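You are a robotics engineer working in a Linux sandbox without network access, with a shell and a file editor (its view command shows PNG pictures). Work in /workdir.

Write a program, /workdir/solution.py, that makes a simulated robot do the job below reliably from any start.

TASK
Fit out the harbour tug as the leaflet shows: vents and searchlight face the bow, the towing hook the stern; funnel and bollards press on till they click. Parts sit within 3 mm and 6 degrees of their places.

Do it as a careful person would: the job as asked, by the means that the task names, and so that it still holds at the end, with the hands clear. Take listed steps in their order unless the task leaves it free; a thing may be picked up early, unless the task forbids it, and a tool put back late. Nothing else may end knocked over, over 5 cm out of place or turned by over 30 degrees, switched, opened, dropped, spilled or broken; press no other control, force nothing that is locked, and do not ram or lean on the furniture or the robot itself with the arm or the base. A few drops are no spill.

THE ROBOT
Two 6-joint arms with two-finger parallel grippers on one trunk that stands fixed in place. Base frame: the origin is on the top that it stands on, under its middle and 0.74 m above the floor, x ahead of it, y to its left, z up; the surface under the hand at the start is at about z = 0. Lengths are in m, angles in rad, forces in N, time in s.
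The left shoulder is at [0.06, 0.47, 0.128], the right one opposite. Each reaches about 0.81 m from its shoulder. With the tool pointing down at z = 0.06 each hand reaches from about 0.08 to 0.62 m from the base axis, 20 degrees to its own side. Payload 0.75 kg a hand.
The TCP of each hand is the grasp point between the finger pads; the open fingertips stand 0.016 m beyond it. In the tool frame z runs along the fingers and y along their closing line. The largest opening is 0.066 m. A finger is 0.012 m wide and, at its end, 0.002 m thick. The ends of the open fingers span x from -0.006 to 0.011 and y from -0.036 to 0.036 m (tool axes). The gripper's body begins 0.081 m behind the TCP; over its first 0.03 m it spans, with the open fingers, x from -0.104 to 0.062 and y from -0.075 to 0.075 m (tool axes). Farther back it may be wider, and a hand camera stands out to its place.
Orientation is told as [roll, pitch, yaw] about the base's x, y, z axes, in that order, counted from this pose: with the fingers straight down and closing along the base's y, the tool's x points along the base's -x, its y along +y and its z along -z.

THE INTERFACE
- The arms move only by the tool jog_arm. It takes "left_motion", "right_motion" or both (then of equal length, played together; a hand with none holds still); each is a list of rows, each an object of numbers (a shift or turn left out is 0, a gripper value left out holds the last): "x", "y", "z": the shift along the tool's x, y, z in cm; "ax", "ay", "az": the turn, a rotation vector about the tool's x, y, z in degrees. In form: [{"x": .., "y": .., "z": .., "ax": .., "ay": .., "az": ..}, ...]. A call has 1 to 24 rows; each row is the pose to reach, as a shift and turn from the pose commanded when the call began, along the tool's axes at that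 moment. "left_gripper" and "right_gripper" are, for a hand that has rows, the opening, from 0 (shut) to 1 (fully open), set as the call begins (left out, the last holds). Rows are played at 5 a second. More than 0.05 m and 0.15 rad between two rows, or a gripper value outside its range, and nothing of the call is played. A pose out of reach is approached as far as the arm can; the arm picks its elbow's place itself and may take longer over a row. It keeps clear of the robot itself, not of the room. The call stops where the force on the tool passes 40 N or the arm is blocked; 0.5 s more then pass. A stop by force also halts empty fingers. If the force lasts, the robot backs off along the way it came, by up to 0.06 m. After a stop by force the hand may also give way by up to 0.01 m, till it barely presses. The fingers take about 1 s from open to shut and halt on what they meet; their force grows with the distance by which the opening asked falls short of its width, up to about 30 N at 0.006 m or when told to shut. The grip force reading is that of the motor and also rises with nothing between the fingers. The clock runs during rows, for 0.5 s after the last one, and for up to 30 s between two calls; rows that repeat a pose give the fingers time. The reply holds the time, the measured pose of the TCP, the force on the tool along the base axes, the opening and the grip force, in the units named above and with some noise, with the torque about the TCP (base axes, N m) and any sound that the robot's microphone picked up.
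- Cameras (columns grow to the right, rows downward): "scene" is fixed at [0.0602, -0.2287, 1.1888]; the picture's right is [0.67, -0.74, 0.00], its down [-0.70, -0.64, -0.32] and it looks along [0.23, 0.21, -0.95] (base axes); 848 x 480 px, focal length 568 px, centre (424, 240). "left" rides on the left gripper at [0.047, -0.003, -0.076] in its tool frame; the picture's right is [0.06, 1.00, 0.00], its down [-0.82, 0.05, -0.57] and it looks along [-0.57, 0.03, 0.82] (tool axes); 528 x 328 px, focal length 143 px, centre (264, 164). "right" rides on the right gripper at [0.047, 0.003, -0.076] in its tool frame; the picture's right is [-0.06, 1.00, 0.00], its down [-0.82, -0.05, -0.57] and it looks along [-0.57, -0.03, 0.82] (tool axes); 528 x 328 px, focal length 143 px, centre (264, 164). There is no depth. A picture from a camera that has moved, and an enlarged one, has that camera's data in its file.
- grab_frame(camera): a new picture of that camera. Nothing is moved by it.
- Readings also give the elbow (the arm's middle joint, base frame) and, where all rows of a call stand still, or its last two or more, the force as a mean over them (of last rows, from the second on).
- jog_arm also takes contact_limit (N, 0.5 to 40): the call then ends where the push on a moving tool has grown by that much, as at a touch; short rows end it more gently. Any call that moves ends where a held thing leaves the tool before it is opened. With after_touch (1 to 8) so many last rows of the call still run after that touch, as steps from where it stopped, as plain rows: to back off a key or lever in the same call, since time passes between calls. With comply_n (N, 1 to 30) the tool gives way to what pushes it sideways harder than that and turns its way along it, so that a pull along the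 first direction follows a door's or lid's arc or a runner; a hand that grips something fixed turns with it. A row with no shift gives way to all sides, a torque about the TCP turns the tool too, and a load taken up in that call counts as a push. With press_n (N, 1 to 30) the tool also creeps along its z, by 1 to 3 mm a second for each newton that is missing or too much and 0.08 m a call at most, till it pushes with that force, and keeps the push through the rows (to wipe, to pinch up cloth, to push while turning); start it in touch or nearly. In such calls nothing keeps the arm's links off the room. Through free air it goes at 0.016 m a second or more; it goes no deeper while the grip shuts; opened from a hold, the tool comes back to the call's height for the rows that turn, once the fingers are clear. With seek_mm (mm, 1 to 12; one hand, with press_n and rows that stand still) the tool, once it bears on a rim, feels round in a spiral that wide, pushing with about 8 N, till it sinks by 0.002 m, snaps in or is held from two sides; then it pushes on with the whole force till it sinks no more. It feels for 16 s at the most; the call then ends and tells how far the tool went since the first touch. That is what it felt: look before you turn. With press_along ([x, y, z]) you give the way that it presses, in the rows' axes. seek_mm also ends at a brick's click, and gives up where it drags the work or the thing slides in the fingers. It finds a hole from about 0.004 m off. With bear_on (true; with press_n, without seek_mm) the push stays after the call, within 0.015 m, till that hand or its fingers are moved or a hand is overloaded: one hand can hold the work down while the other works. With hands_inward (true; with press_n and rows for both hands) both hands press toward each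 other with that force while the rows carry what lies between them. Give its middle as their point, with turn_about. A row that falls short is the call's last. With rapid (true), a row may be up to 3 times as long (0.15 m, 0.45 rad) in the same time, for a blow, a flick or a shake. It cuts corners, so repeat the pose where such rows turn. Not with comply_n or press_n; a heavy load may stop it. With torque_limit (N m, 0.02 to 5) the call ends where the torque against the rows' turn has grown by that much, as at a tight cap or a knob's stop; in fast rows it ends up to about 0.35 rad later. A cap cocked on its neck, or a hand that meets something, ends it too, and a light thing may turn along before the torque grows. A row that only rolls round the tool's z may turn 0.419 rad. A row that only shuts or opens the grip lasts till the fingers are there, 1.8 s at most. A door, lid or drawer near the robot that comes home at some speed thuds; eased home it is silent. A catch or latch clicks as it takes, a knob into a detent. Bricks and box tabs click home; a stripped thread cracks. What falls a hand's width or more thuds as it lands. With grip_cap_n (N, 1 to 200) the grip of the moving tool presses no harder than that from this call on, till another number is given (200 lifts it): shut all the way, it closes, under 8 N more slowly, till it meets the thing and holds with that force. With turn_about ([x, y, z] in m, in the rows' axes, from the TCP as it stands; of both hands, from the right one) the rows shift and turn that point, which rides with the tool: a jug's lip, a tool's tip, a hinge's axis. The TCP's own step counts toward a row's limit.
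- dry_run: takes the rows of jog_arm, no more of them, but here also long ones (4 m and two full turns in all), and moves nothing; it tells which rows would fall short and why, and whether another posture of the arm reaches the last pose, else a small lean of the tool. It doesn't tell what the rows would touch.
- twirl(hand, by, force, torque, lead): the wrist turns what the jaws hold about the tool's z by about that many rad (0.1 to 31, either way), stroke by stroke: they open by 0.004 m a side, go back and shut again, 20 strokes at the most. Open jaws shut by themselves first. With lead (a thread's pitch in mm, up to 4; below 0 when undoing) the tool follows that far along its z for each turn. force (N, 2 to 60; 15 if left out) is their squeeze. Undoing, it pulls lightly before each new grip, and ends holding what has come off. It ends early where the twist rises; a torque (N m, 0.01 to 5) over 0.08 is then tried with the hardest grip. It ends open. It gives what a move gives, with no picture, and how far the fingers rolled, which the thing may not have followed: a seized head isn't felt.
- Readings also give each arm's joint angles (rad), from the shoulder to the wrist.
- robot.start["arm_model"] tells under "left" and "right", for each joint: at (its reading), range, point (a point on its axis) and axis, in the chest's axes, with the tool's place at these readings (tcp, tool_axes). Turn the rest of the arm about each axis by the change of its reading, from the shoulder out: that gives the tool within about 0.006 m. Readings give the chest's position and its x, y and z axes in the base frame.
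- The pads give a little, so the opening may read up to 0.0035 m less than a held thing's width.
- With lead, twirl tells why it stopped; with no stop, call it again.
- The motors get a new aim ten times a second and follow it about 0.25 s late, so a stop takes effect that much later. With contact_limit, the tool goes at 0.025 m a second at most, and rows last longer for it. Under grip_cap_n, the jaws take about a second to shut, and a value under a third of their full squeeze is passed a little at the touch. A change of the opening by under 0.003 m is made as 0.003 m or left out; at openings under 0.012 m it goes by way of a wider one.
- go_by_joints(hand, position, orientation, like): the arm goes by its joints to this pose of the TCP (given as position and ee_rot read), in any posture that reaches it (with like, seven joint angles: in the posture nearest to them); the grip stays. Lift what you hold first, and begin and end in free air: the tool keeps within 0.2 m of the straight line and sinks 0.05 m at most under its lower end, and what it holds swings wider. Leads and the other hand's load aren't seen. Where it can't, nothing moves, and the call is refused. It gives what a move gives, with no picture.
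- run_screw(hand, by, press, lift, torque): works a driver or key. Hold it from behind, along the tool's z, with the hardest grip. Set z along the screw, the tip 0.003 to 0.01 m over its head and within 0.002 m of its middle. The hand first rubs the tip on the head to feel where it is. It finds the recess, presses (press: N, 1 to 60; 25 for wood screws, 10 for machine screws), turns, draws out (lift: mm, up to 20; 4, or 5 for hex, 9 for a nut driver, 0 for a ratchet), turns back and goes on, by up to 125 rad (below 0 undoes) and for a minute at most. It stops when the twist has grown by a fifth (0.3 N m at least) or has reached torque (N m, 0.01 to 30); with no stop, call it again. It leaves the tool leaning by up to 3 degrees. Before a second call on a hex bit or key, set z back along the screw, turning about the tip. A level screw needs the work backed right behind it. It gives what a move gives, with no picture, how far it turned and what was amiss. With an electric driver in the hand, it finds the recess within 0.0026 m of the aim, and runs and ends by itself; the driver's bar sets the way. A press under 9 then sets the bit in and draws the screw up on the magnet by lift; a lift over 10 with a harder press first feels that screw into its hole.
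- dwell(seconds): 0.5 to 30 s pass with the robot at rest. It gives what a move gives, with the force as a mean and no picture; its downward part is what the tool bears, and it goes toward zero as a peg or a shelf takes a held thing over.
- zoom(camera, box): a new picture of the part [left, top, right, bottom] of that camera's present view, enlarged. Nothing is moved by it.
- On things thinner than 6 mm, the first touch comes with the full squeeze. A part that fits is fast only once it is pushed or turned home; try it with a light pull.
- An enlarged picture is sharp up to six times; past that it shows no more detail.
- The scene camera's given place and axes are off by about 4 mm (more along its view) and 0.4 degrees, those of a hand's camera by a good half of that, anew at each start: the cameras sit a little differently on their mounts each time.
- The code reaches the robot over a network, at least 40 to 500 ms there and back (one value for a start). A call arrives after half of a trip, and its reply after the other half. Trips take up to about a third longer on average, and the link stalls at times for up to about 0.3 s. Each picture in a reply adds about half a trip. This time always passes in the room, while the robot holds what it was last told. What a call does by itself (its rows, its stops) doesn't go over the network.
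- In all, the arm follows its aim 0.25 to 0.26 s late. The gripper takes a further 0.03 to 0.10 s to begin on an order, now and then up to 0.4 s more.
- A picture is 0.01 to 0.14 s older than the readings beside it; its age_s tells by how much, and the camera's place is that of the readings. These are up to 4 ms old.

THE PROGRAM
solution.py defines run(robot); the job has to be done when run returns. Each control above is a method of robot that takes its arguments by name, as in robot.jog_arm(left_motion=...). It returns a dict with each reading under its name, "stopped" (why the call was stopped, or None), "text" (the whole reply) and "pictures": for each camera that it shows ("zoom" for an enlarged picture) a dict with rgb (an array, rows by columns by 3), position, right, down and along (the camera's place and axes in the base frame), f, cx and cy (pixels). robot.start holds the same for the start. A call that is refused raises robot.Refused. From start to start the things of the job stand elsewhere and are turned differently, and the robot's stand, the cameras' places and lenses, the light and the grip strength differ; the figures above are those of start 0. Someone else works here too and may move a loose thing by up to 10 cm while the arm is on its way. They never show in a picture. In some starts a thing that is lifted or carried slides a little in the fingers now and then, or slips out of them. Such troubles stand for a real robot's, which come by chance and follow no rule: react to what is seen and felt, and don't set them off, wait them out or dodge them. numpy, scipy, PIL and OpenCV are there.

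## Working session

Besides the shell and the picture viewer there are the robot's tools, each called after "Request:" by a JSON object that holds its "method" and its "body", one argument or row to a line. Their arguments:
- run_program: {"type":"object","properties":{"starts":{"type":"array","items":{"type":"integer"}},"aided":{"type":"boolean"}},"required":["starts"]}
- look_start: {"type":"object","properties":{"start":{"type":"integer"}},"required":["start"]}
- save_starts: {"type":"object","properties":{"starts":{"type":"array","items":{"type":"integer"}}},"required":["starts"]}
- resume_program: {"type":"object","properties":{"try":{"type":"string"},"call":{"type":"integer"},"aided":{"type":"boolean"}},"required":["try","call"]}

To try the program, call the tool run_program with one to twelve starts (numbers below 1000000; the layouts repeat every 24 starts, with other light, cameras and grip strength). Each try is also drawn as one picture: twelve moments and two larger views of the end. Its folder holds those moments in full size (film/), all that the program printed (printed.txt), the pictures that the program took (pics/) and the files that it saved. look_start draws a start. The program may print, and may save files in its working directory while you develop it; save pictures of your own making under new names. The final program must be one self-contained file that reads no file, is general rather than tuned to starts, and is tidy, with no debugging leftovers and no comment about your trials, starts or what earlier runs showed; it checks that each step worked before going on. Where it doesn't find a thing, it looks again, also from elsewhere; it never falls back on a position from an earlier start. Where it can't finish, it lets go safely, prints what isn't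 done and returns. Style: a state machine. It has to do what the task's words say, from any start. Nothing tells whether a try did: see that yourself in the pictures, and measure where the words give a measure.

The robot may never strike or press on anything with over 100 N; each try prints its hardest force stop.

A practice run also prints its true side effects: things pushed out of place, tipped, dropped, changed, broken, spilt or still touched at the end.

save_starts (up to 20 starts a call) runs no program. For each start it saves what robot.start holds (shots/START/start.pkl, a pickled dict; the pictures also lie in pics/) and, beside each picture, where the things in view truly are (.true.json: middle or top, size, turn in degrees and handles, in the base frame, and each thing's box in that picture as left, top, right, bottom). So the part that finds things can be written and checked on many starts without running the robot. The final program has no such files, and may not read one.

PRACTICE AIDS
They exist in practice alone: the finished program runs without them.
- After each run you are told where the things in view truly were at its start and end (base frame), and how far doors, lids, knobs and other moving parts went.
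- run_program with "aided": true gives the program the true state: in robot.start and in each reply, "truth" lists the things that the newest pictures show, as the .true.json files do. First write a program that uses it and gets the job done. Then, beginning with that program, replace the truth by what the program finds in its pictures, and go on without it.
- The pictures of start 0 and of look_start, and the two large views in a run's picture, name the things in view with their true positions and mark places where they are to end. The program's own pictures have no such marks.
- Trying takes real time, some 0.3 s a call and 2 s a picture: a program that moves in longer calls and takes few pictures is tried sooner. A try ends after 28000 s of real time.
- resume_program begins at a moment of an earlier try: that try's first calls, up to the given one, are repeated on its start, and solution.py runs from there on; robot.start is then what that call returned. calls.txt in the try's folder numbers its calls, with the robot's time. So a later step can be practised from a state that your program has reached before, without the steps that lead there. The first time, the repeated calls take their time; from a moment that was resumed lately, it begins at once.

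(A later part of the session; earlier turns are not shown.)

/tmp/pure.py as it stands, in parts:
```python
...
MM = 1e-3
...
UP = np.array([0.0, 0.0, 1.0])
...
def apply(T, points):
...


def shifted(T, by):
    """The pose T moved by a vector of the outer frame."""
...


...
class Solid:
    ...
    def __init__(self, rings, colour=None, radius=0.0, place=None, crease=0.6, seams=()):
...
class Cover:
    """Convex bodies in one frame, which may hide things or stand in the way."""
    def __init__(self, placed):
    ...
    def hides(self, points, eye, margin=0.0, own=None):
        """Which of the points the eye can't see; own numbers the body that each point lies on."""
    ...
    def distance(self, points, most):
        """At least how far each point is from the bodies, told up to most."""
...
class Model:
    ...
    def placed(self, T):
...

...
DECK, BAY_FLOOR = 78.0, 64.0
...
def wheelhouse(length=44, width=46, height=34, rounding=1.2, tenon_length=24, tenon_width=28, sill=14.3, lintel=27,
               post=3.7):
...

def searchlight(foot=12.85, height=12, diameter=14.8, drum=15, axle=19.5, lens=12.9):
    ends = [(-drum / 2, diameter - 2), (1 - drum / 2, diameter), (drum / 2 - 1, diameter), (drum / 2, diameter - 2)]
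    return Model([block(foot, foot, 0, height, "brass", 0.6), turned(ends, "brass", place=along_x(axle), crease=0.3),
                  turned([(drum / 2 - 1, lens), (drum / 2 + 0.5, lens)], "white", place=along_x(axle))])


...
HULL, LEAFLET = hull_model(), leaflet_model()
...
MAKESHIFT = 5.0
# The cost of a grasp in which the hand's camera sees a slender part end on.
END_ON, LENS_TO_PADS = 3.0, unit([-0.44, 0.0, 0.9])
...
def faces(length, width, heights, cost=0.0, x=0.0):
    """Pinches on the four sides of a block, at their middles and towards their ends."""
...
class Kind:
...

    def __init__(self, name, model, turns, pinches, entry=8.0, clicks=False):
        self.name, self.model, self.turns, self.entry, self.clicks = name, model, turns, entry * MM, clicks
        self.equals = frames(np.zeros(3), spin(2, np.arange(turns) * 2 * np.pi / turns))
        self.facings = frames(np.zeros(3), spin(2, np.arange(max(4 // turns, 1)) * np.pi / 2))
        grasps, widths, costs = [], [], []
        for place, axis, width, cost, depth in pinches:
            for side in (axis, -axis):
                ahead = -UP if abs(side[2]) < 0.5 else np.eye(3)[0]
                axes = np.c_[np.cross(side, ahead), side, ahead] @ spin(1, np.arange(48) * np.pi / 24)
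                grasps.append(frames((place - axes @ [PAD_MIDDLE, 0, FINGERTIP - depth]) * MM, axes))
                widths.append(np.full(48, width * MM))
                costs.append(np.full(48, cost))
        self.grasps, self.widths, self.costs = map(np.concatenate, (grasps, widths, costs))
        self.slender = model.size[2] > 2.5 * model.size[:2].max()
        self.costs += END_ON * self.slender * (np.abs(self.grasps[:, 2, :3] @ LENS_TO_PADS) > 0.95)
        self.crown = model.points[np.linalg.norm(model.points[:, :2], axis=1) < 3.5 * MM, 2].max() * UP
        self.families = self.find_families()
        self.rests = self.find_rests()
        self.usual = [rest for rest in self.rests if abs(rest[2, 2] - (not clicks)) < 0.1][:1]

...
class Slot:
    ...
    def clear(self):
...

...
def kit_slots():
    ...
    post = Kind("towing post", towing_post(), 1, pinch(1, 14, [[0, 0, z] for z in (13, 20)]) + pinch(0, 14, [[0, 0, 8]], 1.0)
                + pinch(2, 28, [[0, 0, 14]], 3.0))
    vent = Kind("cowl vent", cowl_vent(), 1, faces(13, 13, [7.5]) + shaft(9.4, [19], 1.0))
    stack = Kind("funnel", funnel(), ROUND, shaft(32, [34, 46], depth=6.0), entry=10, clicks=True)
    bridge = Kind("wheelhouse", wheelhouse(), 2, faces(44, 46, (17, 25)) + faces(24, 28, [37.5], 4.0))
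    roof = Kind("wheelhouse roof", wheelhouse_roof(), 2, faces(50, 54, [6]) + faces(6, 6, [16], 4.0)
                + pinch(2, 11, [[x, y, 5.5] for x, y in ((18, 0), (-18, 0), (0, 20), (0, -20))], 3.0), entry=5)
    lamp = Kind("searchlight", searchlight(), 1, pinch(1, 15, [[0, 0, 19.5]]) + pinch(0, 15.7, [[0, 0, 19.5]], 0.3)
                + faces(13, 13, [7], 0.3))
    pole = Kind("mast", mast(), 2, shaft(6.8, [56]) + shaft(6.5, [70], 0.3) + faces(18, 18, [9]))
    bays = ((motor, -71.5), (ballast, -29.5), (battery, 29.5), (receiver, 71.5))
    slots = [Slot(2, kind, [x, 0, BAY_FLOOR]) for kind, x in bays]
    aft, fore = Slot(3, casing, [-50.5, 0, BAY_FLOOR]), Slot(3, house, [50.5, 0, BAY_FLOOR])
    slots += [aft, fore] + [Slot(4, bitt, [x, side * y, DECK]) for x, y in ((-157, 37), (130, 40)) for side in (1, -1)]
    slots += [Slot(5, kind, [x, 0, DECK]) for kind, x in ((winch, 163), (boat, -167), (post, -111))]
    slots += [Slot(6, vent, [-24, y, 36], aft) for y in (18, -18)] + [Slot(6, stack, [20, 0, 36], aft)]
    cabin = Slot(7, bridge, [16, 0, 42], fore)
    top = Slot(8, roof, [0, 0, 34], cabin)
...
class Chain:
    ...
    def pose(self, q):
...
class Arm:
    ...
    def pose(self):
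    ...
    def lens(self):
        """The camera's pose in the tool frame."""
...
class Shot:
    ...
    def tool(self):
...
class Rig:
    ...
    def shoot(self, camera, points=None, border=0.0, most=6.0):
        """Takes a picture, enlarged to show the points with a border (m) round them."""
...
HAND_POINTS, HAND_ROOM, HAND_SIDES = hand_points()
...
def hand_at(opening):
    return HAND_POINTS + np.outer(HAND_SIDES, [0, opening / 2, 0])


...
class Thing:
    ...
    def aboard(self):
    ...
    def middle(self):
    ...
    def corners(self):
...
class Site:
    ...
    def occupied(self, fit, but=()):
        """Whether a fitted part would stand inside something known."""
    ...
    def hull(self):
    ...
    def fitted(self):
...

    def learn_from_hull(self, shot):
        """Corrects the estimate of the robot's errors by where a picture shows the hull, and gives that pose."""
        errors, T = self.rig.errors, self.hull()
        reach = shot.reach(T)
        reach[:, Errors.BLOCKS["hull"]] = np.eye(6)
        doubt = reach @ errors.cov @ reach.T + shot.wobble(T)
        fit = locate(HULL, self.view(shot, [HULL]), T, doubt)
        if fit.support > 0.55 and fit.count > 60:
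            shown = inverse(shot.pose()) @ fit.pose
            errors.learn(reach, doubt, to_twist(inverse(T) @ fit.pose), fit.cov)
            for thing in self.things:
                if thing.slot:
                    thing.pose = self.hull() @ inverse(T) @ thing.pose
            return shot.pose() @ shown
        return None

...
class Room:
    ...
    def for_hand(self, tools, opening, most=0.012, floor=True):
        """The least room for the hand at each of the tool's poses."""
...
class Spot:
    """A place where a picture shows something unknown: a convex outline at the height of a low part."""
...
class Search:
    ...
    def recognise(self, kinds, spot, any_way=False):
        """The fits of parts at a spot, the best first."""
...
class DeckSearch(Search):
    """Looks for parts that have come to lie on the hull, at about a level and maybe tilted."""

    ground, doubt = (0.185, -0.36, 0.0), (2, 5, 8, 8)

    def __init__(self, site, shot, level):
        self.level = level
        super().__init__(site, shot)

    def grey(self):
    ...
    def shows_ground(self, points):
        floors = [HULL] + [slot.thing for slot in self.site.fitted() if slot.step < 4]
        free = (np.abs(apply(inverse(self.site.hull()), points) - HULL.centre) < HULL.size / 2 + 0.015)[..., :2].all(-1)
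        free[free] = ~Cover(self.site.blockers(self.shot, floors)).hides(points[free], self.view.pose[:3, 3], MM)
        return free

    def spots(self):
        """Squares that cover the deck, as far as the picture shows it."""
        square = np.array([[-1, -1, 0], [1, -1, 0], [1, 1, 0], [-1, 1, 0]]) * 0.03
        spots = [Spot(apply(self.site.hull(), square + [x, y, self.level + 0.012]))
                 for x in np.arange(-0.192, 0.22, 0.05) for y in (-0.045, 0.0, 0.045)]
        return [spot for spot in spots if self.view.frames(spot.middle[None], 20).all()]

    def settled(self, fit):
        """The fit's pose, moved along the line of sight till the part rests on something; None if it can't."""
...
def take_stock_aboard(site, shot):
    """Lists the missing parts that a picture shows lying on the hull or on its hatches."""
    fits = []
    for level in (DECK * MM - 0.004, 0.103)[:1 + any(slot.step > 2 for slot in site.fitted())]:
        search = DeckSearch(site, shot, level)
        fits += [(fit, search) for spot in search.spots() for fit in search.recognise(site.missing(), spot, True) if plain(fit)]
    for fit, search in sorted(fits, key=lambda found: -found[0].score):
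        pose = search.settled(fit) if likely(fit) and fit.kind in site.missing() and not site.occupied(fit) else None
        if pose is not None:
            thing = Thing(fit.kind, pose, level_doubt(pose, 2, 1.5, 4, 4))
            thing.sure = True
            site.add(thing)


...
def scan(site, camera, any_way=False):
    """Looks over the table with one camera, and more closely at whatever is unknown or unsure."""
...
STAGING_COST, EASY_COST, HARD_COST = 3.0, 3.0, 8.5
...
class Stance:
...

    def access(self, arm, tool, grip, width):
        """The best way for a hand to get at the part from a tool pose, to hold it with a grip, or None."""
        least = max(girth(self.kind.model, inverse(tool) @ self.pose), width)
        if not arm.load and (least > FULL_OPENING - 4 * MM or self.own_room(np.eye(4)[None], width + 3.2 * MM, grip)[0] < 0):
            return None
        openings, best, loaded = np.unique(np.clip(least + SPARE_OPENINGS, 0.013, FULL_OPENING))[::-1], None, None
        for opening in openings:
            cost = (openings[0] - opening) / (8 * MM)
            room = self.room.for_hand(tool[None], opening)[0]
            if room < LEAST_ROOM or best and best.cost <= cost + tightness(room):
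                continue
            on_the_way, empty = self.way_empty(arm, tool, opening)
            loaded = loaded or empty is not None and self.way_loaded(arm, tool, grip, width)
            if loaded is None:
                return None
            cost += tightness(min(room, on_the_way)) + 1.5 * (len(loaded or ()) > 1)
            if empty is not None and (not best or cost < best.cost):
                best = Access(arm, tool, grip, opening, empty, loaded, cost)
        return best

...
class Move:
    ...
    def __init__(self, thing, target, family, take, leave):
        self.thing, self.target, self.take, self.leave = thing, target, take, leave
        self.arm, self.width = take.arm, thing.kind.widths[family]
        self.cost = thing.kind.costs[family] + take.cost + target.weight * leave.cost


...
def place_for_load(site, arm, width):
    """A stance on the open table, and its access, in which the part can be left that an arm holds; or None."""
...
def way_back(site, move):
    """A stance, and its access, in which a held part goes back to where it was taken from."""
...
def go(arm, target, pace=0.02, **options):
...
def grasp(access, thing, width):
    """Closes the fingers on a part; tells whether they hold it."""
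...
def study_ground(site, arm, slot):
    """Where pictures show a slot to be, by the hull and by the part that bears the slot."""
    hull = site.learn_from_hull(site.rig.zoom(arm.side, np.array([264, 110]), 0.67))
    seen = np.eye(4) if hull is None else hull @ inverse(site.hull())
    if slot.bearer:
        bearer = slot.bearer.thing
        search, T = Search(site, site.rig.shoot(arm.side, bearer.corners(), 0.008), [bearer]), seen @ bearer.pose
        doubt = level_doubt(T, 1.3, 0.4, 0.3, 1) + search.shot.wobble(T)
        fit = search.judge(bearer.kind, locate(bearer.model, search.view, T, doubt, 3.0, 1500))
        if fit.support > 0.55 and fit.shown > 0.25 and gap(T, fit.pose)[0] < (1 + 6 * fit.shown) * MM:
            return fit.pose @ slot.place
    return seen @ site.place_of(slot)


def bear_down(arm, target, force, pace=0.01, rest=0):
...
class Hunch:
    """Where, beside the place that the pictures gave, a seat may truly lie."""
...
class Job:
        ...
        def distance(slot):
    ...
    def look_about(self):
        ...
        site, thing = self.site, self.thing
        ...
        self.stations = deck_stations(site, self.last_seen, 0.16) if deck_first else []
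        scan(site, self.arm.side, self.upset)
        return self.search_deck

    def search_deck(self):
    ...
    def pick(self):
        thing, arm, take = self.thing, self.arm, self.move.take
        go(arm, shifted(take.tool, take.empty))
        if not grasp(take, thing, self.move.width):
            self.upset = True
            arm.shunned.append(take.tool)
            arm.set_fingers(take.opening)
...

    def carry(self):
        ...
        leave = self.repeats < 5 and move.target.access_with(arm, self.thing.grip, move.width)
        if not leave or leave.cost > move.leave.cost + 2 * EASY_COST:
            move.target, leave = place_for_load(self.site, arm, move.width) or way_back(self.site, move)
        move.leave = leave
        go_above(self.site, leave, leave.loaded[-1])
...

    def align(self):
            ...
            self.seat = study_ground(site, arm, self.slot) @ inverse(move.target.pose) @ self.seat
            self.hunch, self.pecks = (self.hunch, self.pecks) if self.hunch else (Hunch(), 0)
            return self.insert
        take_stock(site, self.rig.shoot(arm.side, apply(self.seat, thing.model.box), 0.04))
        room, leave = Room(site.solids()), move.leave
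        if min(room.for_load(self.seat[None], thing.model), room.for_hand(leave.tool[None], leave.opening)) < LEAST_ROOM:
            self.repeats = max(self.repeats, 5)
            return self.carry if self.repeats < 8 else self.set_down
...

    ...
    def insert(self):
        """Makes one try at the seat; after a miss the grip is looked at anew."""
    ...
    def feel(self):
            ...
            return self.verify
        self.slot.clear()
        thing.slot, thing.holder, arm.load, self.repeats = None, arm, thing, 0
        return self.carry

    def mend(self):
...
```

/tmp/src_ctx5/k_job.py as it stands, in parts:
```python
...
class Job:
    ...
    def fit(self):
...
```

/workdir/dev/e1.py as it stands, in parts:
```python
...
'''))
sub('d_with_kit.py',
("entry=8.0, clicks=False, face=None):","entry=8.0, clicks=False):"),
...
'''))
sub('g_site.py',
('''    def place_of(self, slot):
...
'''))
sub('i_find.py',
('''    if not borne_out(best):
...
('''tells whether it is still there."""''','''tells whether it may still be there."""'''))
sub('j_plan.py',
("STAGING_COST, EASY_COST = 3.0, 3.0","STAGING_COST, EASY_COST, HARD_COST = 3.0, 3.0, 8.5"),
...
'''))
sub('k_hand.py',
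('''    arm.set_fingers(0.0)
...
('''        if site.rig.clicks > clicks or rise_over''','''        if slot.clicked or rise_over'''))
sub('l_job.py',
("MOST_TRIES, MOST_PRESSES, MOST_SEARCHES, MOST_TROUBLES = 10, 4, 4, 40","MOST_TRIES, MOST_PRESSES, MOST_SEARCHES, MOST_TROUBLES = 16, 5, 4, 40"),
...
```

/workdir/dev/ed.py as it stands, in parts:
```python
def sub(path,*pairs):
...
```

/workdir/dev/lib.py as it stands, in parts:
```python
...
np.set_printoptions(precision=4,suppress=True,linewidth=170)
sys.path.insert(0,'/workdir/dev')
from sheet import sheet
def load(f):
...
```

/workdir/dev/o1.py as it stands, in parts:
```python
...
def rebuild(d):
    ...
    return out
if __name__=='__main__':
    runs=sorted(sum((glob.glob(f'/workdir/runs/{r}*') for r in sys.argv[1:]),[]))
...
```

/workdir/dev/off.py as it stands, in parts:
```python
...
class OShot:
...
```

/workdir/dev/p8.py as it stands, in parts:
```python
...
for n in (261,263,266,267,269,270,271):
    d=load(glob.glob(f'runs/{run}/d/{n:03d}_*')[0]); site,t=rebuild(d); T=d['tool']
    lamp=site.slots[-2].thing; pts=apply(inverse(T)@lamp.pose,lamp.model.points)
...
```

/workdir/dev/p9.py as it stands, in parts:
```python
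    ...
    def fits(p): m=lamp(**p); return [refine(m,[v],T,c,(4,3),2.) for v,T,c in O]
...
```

View /workdir/t1.png

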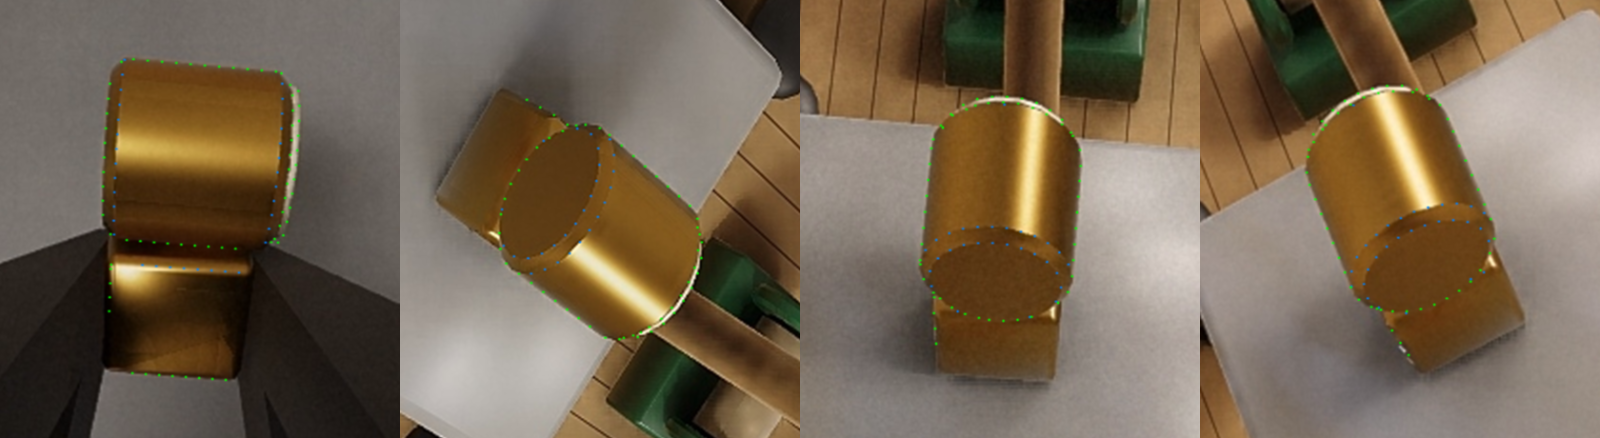

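```bash
cd /workdir && cat > /tmp/e13.py <<'EOF'
import sys; sys.path.insert(0,'/workdir/dev')
from ed import *
sub('d_things.py',("def searchlight(foot=12.85, height=12, diameter=14.8, drum=15, axle=19.5, lens=12.9):","def searchlight(foot=12.9, height=12, diameter=14.95, drum=15, axle=19.5, lens=13.3):"))
sub('d_with_kit.py',
("""# The cost of a grasp in which the hand's camera sees a slender part end on.""","""# The cost of a grasp in which the hand's camera sees a part end on, if its top then hides its foot."""),
("entry=8.0, clicks=False):","entry=8.0, clicks=False, overhangs=False):"),
("""        self.slender = model.size[2] > 2.5 * model.size[:2].max()
        self.costs += END_ON * self.slender * (np.abs(self.grasps[:, 2, :3] @ LENS_TO_PADS) > 0.95)
""","""        self.costs += END_ON * overhangs * (np.abs(self.grasps[:, 2, :3] @ LENS_TO_PADS) > 0.92)
        self.slender = model.size[2] > 2.5 * model.size[:2].max()
"""),
("+ faces(13, 13, [7], 0.3))","+ faces(13, 13, [7], 0.3), overhangs=True)"),
("+ faces(18, 18, [9]))","+ faces(18, 18, [9]), overhangs=True)"))
sub('g_site.py',
("""    return HAND_POINTS + np.outer(HAND_SIDES, [0, opening / 2, 0])""","""    return HAND_POINTS + np.outer(HAND_SIDES * opening, [0, 0.5, 0])"""),
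("""    def learn_from_hull(self, shot):""","""    def doubt_fitted(self):
        \"\"\"Calls for another look at the fitted parts that stand free, since one may have been touched.\"\"\"
        for slot in self.fitted():
            slot.reviewed &= slot.step < 3 or any(other.bearer is slot for other in self.fitted())

    def learn_from_hull(self, shot):"""))
sub('j_plan.py',
("""        for opening in openings:
            cost = (openings[0] - opening) / (8 * MM)
            room = self.room.for_hand(tool[None], opening)[0]
""","""        blind = self.blindness(arm, tool) if self.seated else 0.0
        for opening in openings:
            cost = (openings[0] - opening) / (8 * MM) + blind
            shanks_shut = np.where(HAND_ROOM > 0, width, opening)
            room = min(self.room.for_hand(tool[None], spread_by)[0] for spread_by in (opening, shanks_shut))
"""),
("""    def access(self, arm, tool, grip, width):""","""    def blindness(self, arm, tool):
        \"\"\"The cost of other things hiding the part's foot from the hand's camera, just before the part goes in.\"\"\"
        points, lift = self.kind.model.points, (self.kind.entry + 0.02) * UP
        foot = apply(self.pose, points[points[:, 2] < 5 * MM][::4]) + lift
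        return END_ON * self.room.cover.hides(foot, apply(tool, arm.lens()[:3, 3]) + lift).mean()

    def access(self, arm, tool, grip, width):"""),
("""        self.arm, self.width = take.arm, thing.kind.widths[family]
""","""        self.arm, self.width = take.arm, thing.kind.widths[family]
        self.worst_leave = leave.cost + 2 * EASY_COST / target.weight
"""))
sub('k_hand.py',
("""            return fit.pose @ slot.place
""","""            return fit.pose @ slot.place
        if fit.support < 0.4 < fit.shown:
            site.doubt_fitted()
"""))
sub('l_job.py',
("""        if not leave or leave.cost > move.leave.cost + 2 * EASY_COST:
            move.target, leave = place_for_load(self.site, arm, move.width) or way_back(self.site, move)
""","""        if not leave or leave.cost > move.worst_leave:
            move.target, leave = place_for_load(self.site, arm, move.width) or way_back(self.site, move)
            move.worst_leave = leave.cost + 2 * EASY_COST
"""),
("""            self.hunch, self.pecks = (self.hunch, self.pecks) if self.hunch else (Hunch(), 0)
            return self.insert
""","""            self.hunch, self.pecks = (self.hunch, self.pecks) if self.hunch else (Hunch(), 0)
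            if not self.slot.bearer or self.slot.bearer.reviewed:
                return self.insert
            self.repeats = 5
            return self.carry
"""),
("""        go(arm, shifted(take.tool, take.empty))
        if not grasp(""","""        go(arm, shifted(take.tool, take.empty))
        if thing.aboard():
            self.site.doubt_fitted()
        if not grasp("""),
("""        slot.clear()
        thing.slot, self.upset = None, True
""","""        slot.clear()
        self.site.doubt_fitted()
        thing.slot, self.upset = None, True
"""),
("""        scan(site, self.arm.side, self.upset)
        return self.search_deck
""","""        if deck_first:
            take_stock_aboard(site, self.rig.shoot(self.arm.side, thing.corners(), 0.04))
        scan(site, self.arm.side, self.upset)
        return self.search_deck
"""))
sub('i_find.py',
("""        floors = [HULL] + [slot.thing for slot in self.site.fitted() if slot.step < 4]
""","""        floors = [HULL] + [slot.thing for slot in self.site.fitted() if slot.step < 4 or slot.step in self.steps]
"""),
("""    def __init__(self, site, shot, level):
        self.level = level
""","""    def __init__(self, site, shot, level, steps):
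        self.level, self.steps = level, steps
"""),
('''    """Looks for parts that have come to lie on the hull, at about a level and maybe tilted."""''',
 '''    """Looks for parts that lie, maybe tilted, at about a level: on the deck, or on what some steps have fitted."""'''),
("""        \"\"\"Squares that cover the deck, as far as the picture shows it.\"\"\"
        square = np.array([[-1, -1, 0], [1, -1, 0], [1, 1, 0], [-1, 1, 0]]) * 0.03
        spots = [Spot(apply(self.site.hull(), square + [x, y, self.level + 0.012]))
                 for x in np.arange(-0.192, 0.22, 0.05) for y in (-0.045, 0.0, 0.045)]
""","""        \"\"\"Squares that cover the level, as far as the picture shows it.\"\"\"
        square = np.array([[-1, -1, 0], [1, -1, 0], [1, 1, 0], [-1, 1, 0]]) * 0.03
        spots = [Spot(apply(self.site.hull(), square + [x, y, self.level + 0.012]))
                 for x in np.arange(-0.192, 0.22, 0.05) for y in (-0.045, 0.0, 0.045)]
        if self.steps:
            tops = Cover([entry for slot in self.site.fitted() if slot.step in self.steps
                          for entry in slot.kind.model.placed(slot.thing.pose)])
            spots = [spot for spot in spots if tops.distance(spot.middle[None], 1.0) < 0.035]
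"""),
("""    for level in (DECK * MM - 0.004, 0.103)[:1 + any(slot.step > 2 for slot in site.fitted())]:
        search = DeckSearch(site, shot, level)
""","""    for level, steps in ((DECK * MM - 0.004, ()), (0.103, (3,)), (0.147, (7, 8))):
        search = DeckSearch(site, shot, level, steps)
"""),
("lying on the hull or on its hatches.","lying on the hull, its hatches or its wheelhouse."))
EOF
python3 /tmp/e13.py && cat src/[a-y]_*.py > /tmp/pure.py; python3 dev/names.py /tmp/pure.py
cat > dev/p10.py <<'EOF'
# deck search on recorded pictures: RUN kind n...
from o1 import *
def one(a):
    run,kind,n=a
    d=load(glob.glob(f'runs/{run}/d/{n:03d}_*')[0]); site,t=rebuild(d); sh=OShot(d); site.greys={'left':np.array([120.]*3),'right':np.array([120.]*3)}
    for th in list(site.things):
        if th.kind.name==kind:
            site.things.remove(th)
            if th.slot: th.slot.clear()
    t0=time.time(); fits=[]
    for level, steps in ((DECK * MM - 0.004, ()), (0.103, (3,)), (0.147, (7, 8))):
        s=DeckSearch(site,sh,level,steps); fits+=[(f,s) for sp in s.spots() for f in s.recognise([site.slots[[x.kind.name for x in site.slots].index(kind)].kind],sp,True) if f.support>.5]
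    fits.sort(key=lambda f:-f[0].score)
    return f'{run[-2:]} {n} {time.time()-t0:.0f}s '+' | '.join(f"{(apply(f.pose,f.kind.model.centre)*1e3).round().astype(int)} up{f.pose[2,2]:.1f} sup{f.support:.2f} t{f.tinted:.2f} sh{f.shown:.2f} s{f.score:.0f}{'' if s.settled(f) is not None else ' X'}{' occ' if site.occupied(f) else ''}" for f,s in fits[:2])
if __name__=='__main__':
    for o in Pool(2).map(one,[(sys.argv[1],sys.argv[2],int(n)) for n in sys.argv[3:]]): print(o)
EOF
python3 dev/p10.py 028_start49 searchlight 282 285 288 294 522 996 1271; python3 dev/p10.py 028_start55 searchlight 327 328 329 555 556 793
```

```text
attrs never read []
long lines []
49 282 5s [371  16 156] up-0.0 sup0.72 t0.36 sh0.92 s51 | [371  15 157] up0.0 sup0.71 t0.38 sh0.98 s44
49 285 2s [371  16 157] up0.0 sup0.66 t0.66 sh0.91 s71 | [373  28 157] up-0.0 sup0.62 t0.68 sh0.91 s52 X
49 288 9s [369  16 156] up0.0 sup0.78 t0.63 sh0.96 s89 | [369  17 155] up0.0 sup0.74 t0.50 sh0.94 s65
49 294 12s [369  15 157] up0.0 sup0.74 t0.56 sh0.97 s86 | [368  16 155] up0.0 sup0.66 t0.48 sh0.95 s55
49 522 9s [368  17 155] up0.0 sup0.74 t0.58 sh0.93 s77 | [368  17 154] up0.0 sup0.71 t0.47 sh0.91 s56
49 996 8s [335 108 109] up0.0 sup0.51 t0.76 sh0.57 s29 X | [319 167  81] up-0.0 sup0.52 t0.73 sh0.70 s29 occ
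49 1271 4s 
55 327 9s [284  22 112] up0.0 sup0.64 t0.64 sh0.76 s42 | [315  40 115] up1.0 sup0.61 t0.75 sh1.00 s34 X
55 328 6s [285  23 110] up0.0 sup0.66 t0.33 sh0.63 s25 | [280  21 121] up-1.0 sup0.77 t0.43 sh0.53 s25
55 329 4s [279  22 116] up1.0 sup0.75 t0.73 sh0.71 s50 | [279  22 124] up-1.0 sup0.78 t0.80 sh0.78 s49
55 555 12s [297  22 108] up0.1 sup0.72 t0.62 sh0.92 s62 | [304  22 114] up-1.0 sup0.67 t0.69 sh1.00 s62
55 556 4s [296  22 110] up0.1 sup0.63 t0.37 sh0.95 s41 | [296  22 110] up0.1 sup0.63 t0.37 sh0.95 s40
55 793 9s [296  24 111] up0.1 sup0.60 t0.63 sh0.87 s50 | [297  23 111] up0.1 sup0.58 t0.63 sh0.89 s45
```

```bash
cd /workdir && ls && ls dev src && wc -l src/*.py
```

```text
dev
log.txt
m1.png
pics
runs
shots
solution.py
src
start0
t1.png
t2.png
t3.png
t_leaf.png
t_mos.png
dev:
T7.pkl
b1.py
b2.py
base0.py
bundle.py
c1.py
ck.py
col.pkl
common.py
crop.py
e1.py
ed.py
f0.py
f1.py
g1.py
gr.py
h0.py
h1.pkl
h1.py
h2.pkl
h2.py
h3.py
h4.pkl
h4.py
h5.py
hard.py
hullp.py
i1.py
i2.py
i3.py
i4.py
j1.py
j2.py
j3.py
j4.py
j5.py
j6.py
j7.py
k0.py
k1.py
k2.py
k3.py
k4.py
kinds0.py
l1.py
lg.sh
lib.py
log.py
m1.py
m2.py
m3.py
m4.py
m5.py
mk.sh
mos.py
mos7.pkl
n1.py
n2.py
n3.py
names.py
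o1.py
o2.py
o3.py
o4.py
o5.py
o6.py
o7.py
o8.py
off.py
p1.py
p10.py
p2.py
p3.py
p4.py
p5.py
p6.py
p7.py
p8.py
p9.py
partsp.py
plan_view.py
pp.pkl
pv2.py
q1.py
q2.py
q3.py
q4.py
rA.py
rB.py
rC.py
rD.py
rE.py
rF.py
rG.py
rS.py
rail.npy
refit.py
refit2.py
resume.txt
s1.py
s2.py
s3.py
s4.py
s5.py
s6.py
sheet.py
show.py
t.py
tmp_things.py
tr.py
v1.py
v2.py
v3.py
v4.py
v5.py
v6.py
x0.py

src:
a_geom.py
b_shape.py
c_view.py
d_things.py
d_with_kit.py
e_arm.py
f_rig.py
g_site.py
h_moves.py
i_find.py
j_plan.py
k_hand.py
l_job.py
   109 src/a_geom.py
   192 src/b_shape.py
   213 src/c_view.py
   218 src/d_things.py
   140 src/d_with_kit.py
   244 src/e_arm.py
   127 src/f_rig.py
   302 src/g_site.py
    77 src/h_moves.py
   366 src/i_find.py
   453 src/j_plan.py
   205 src/k_hand.py
   428 src/l_job.py
  3074 total
```

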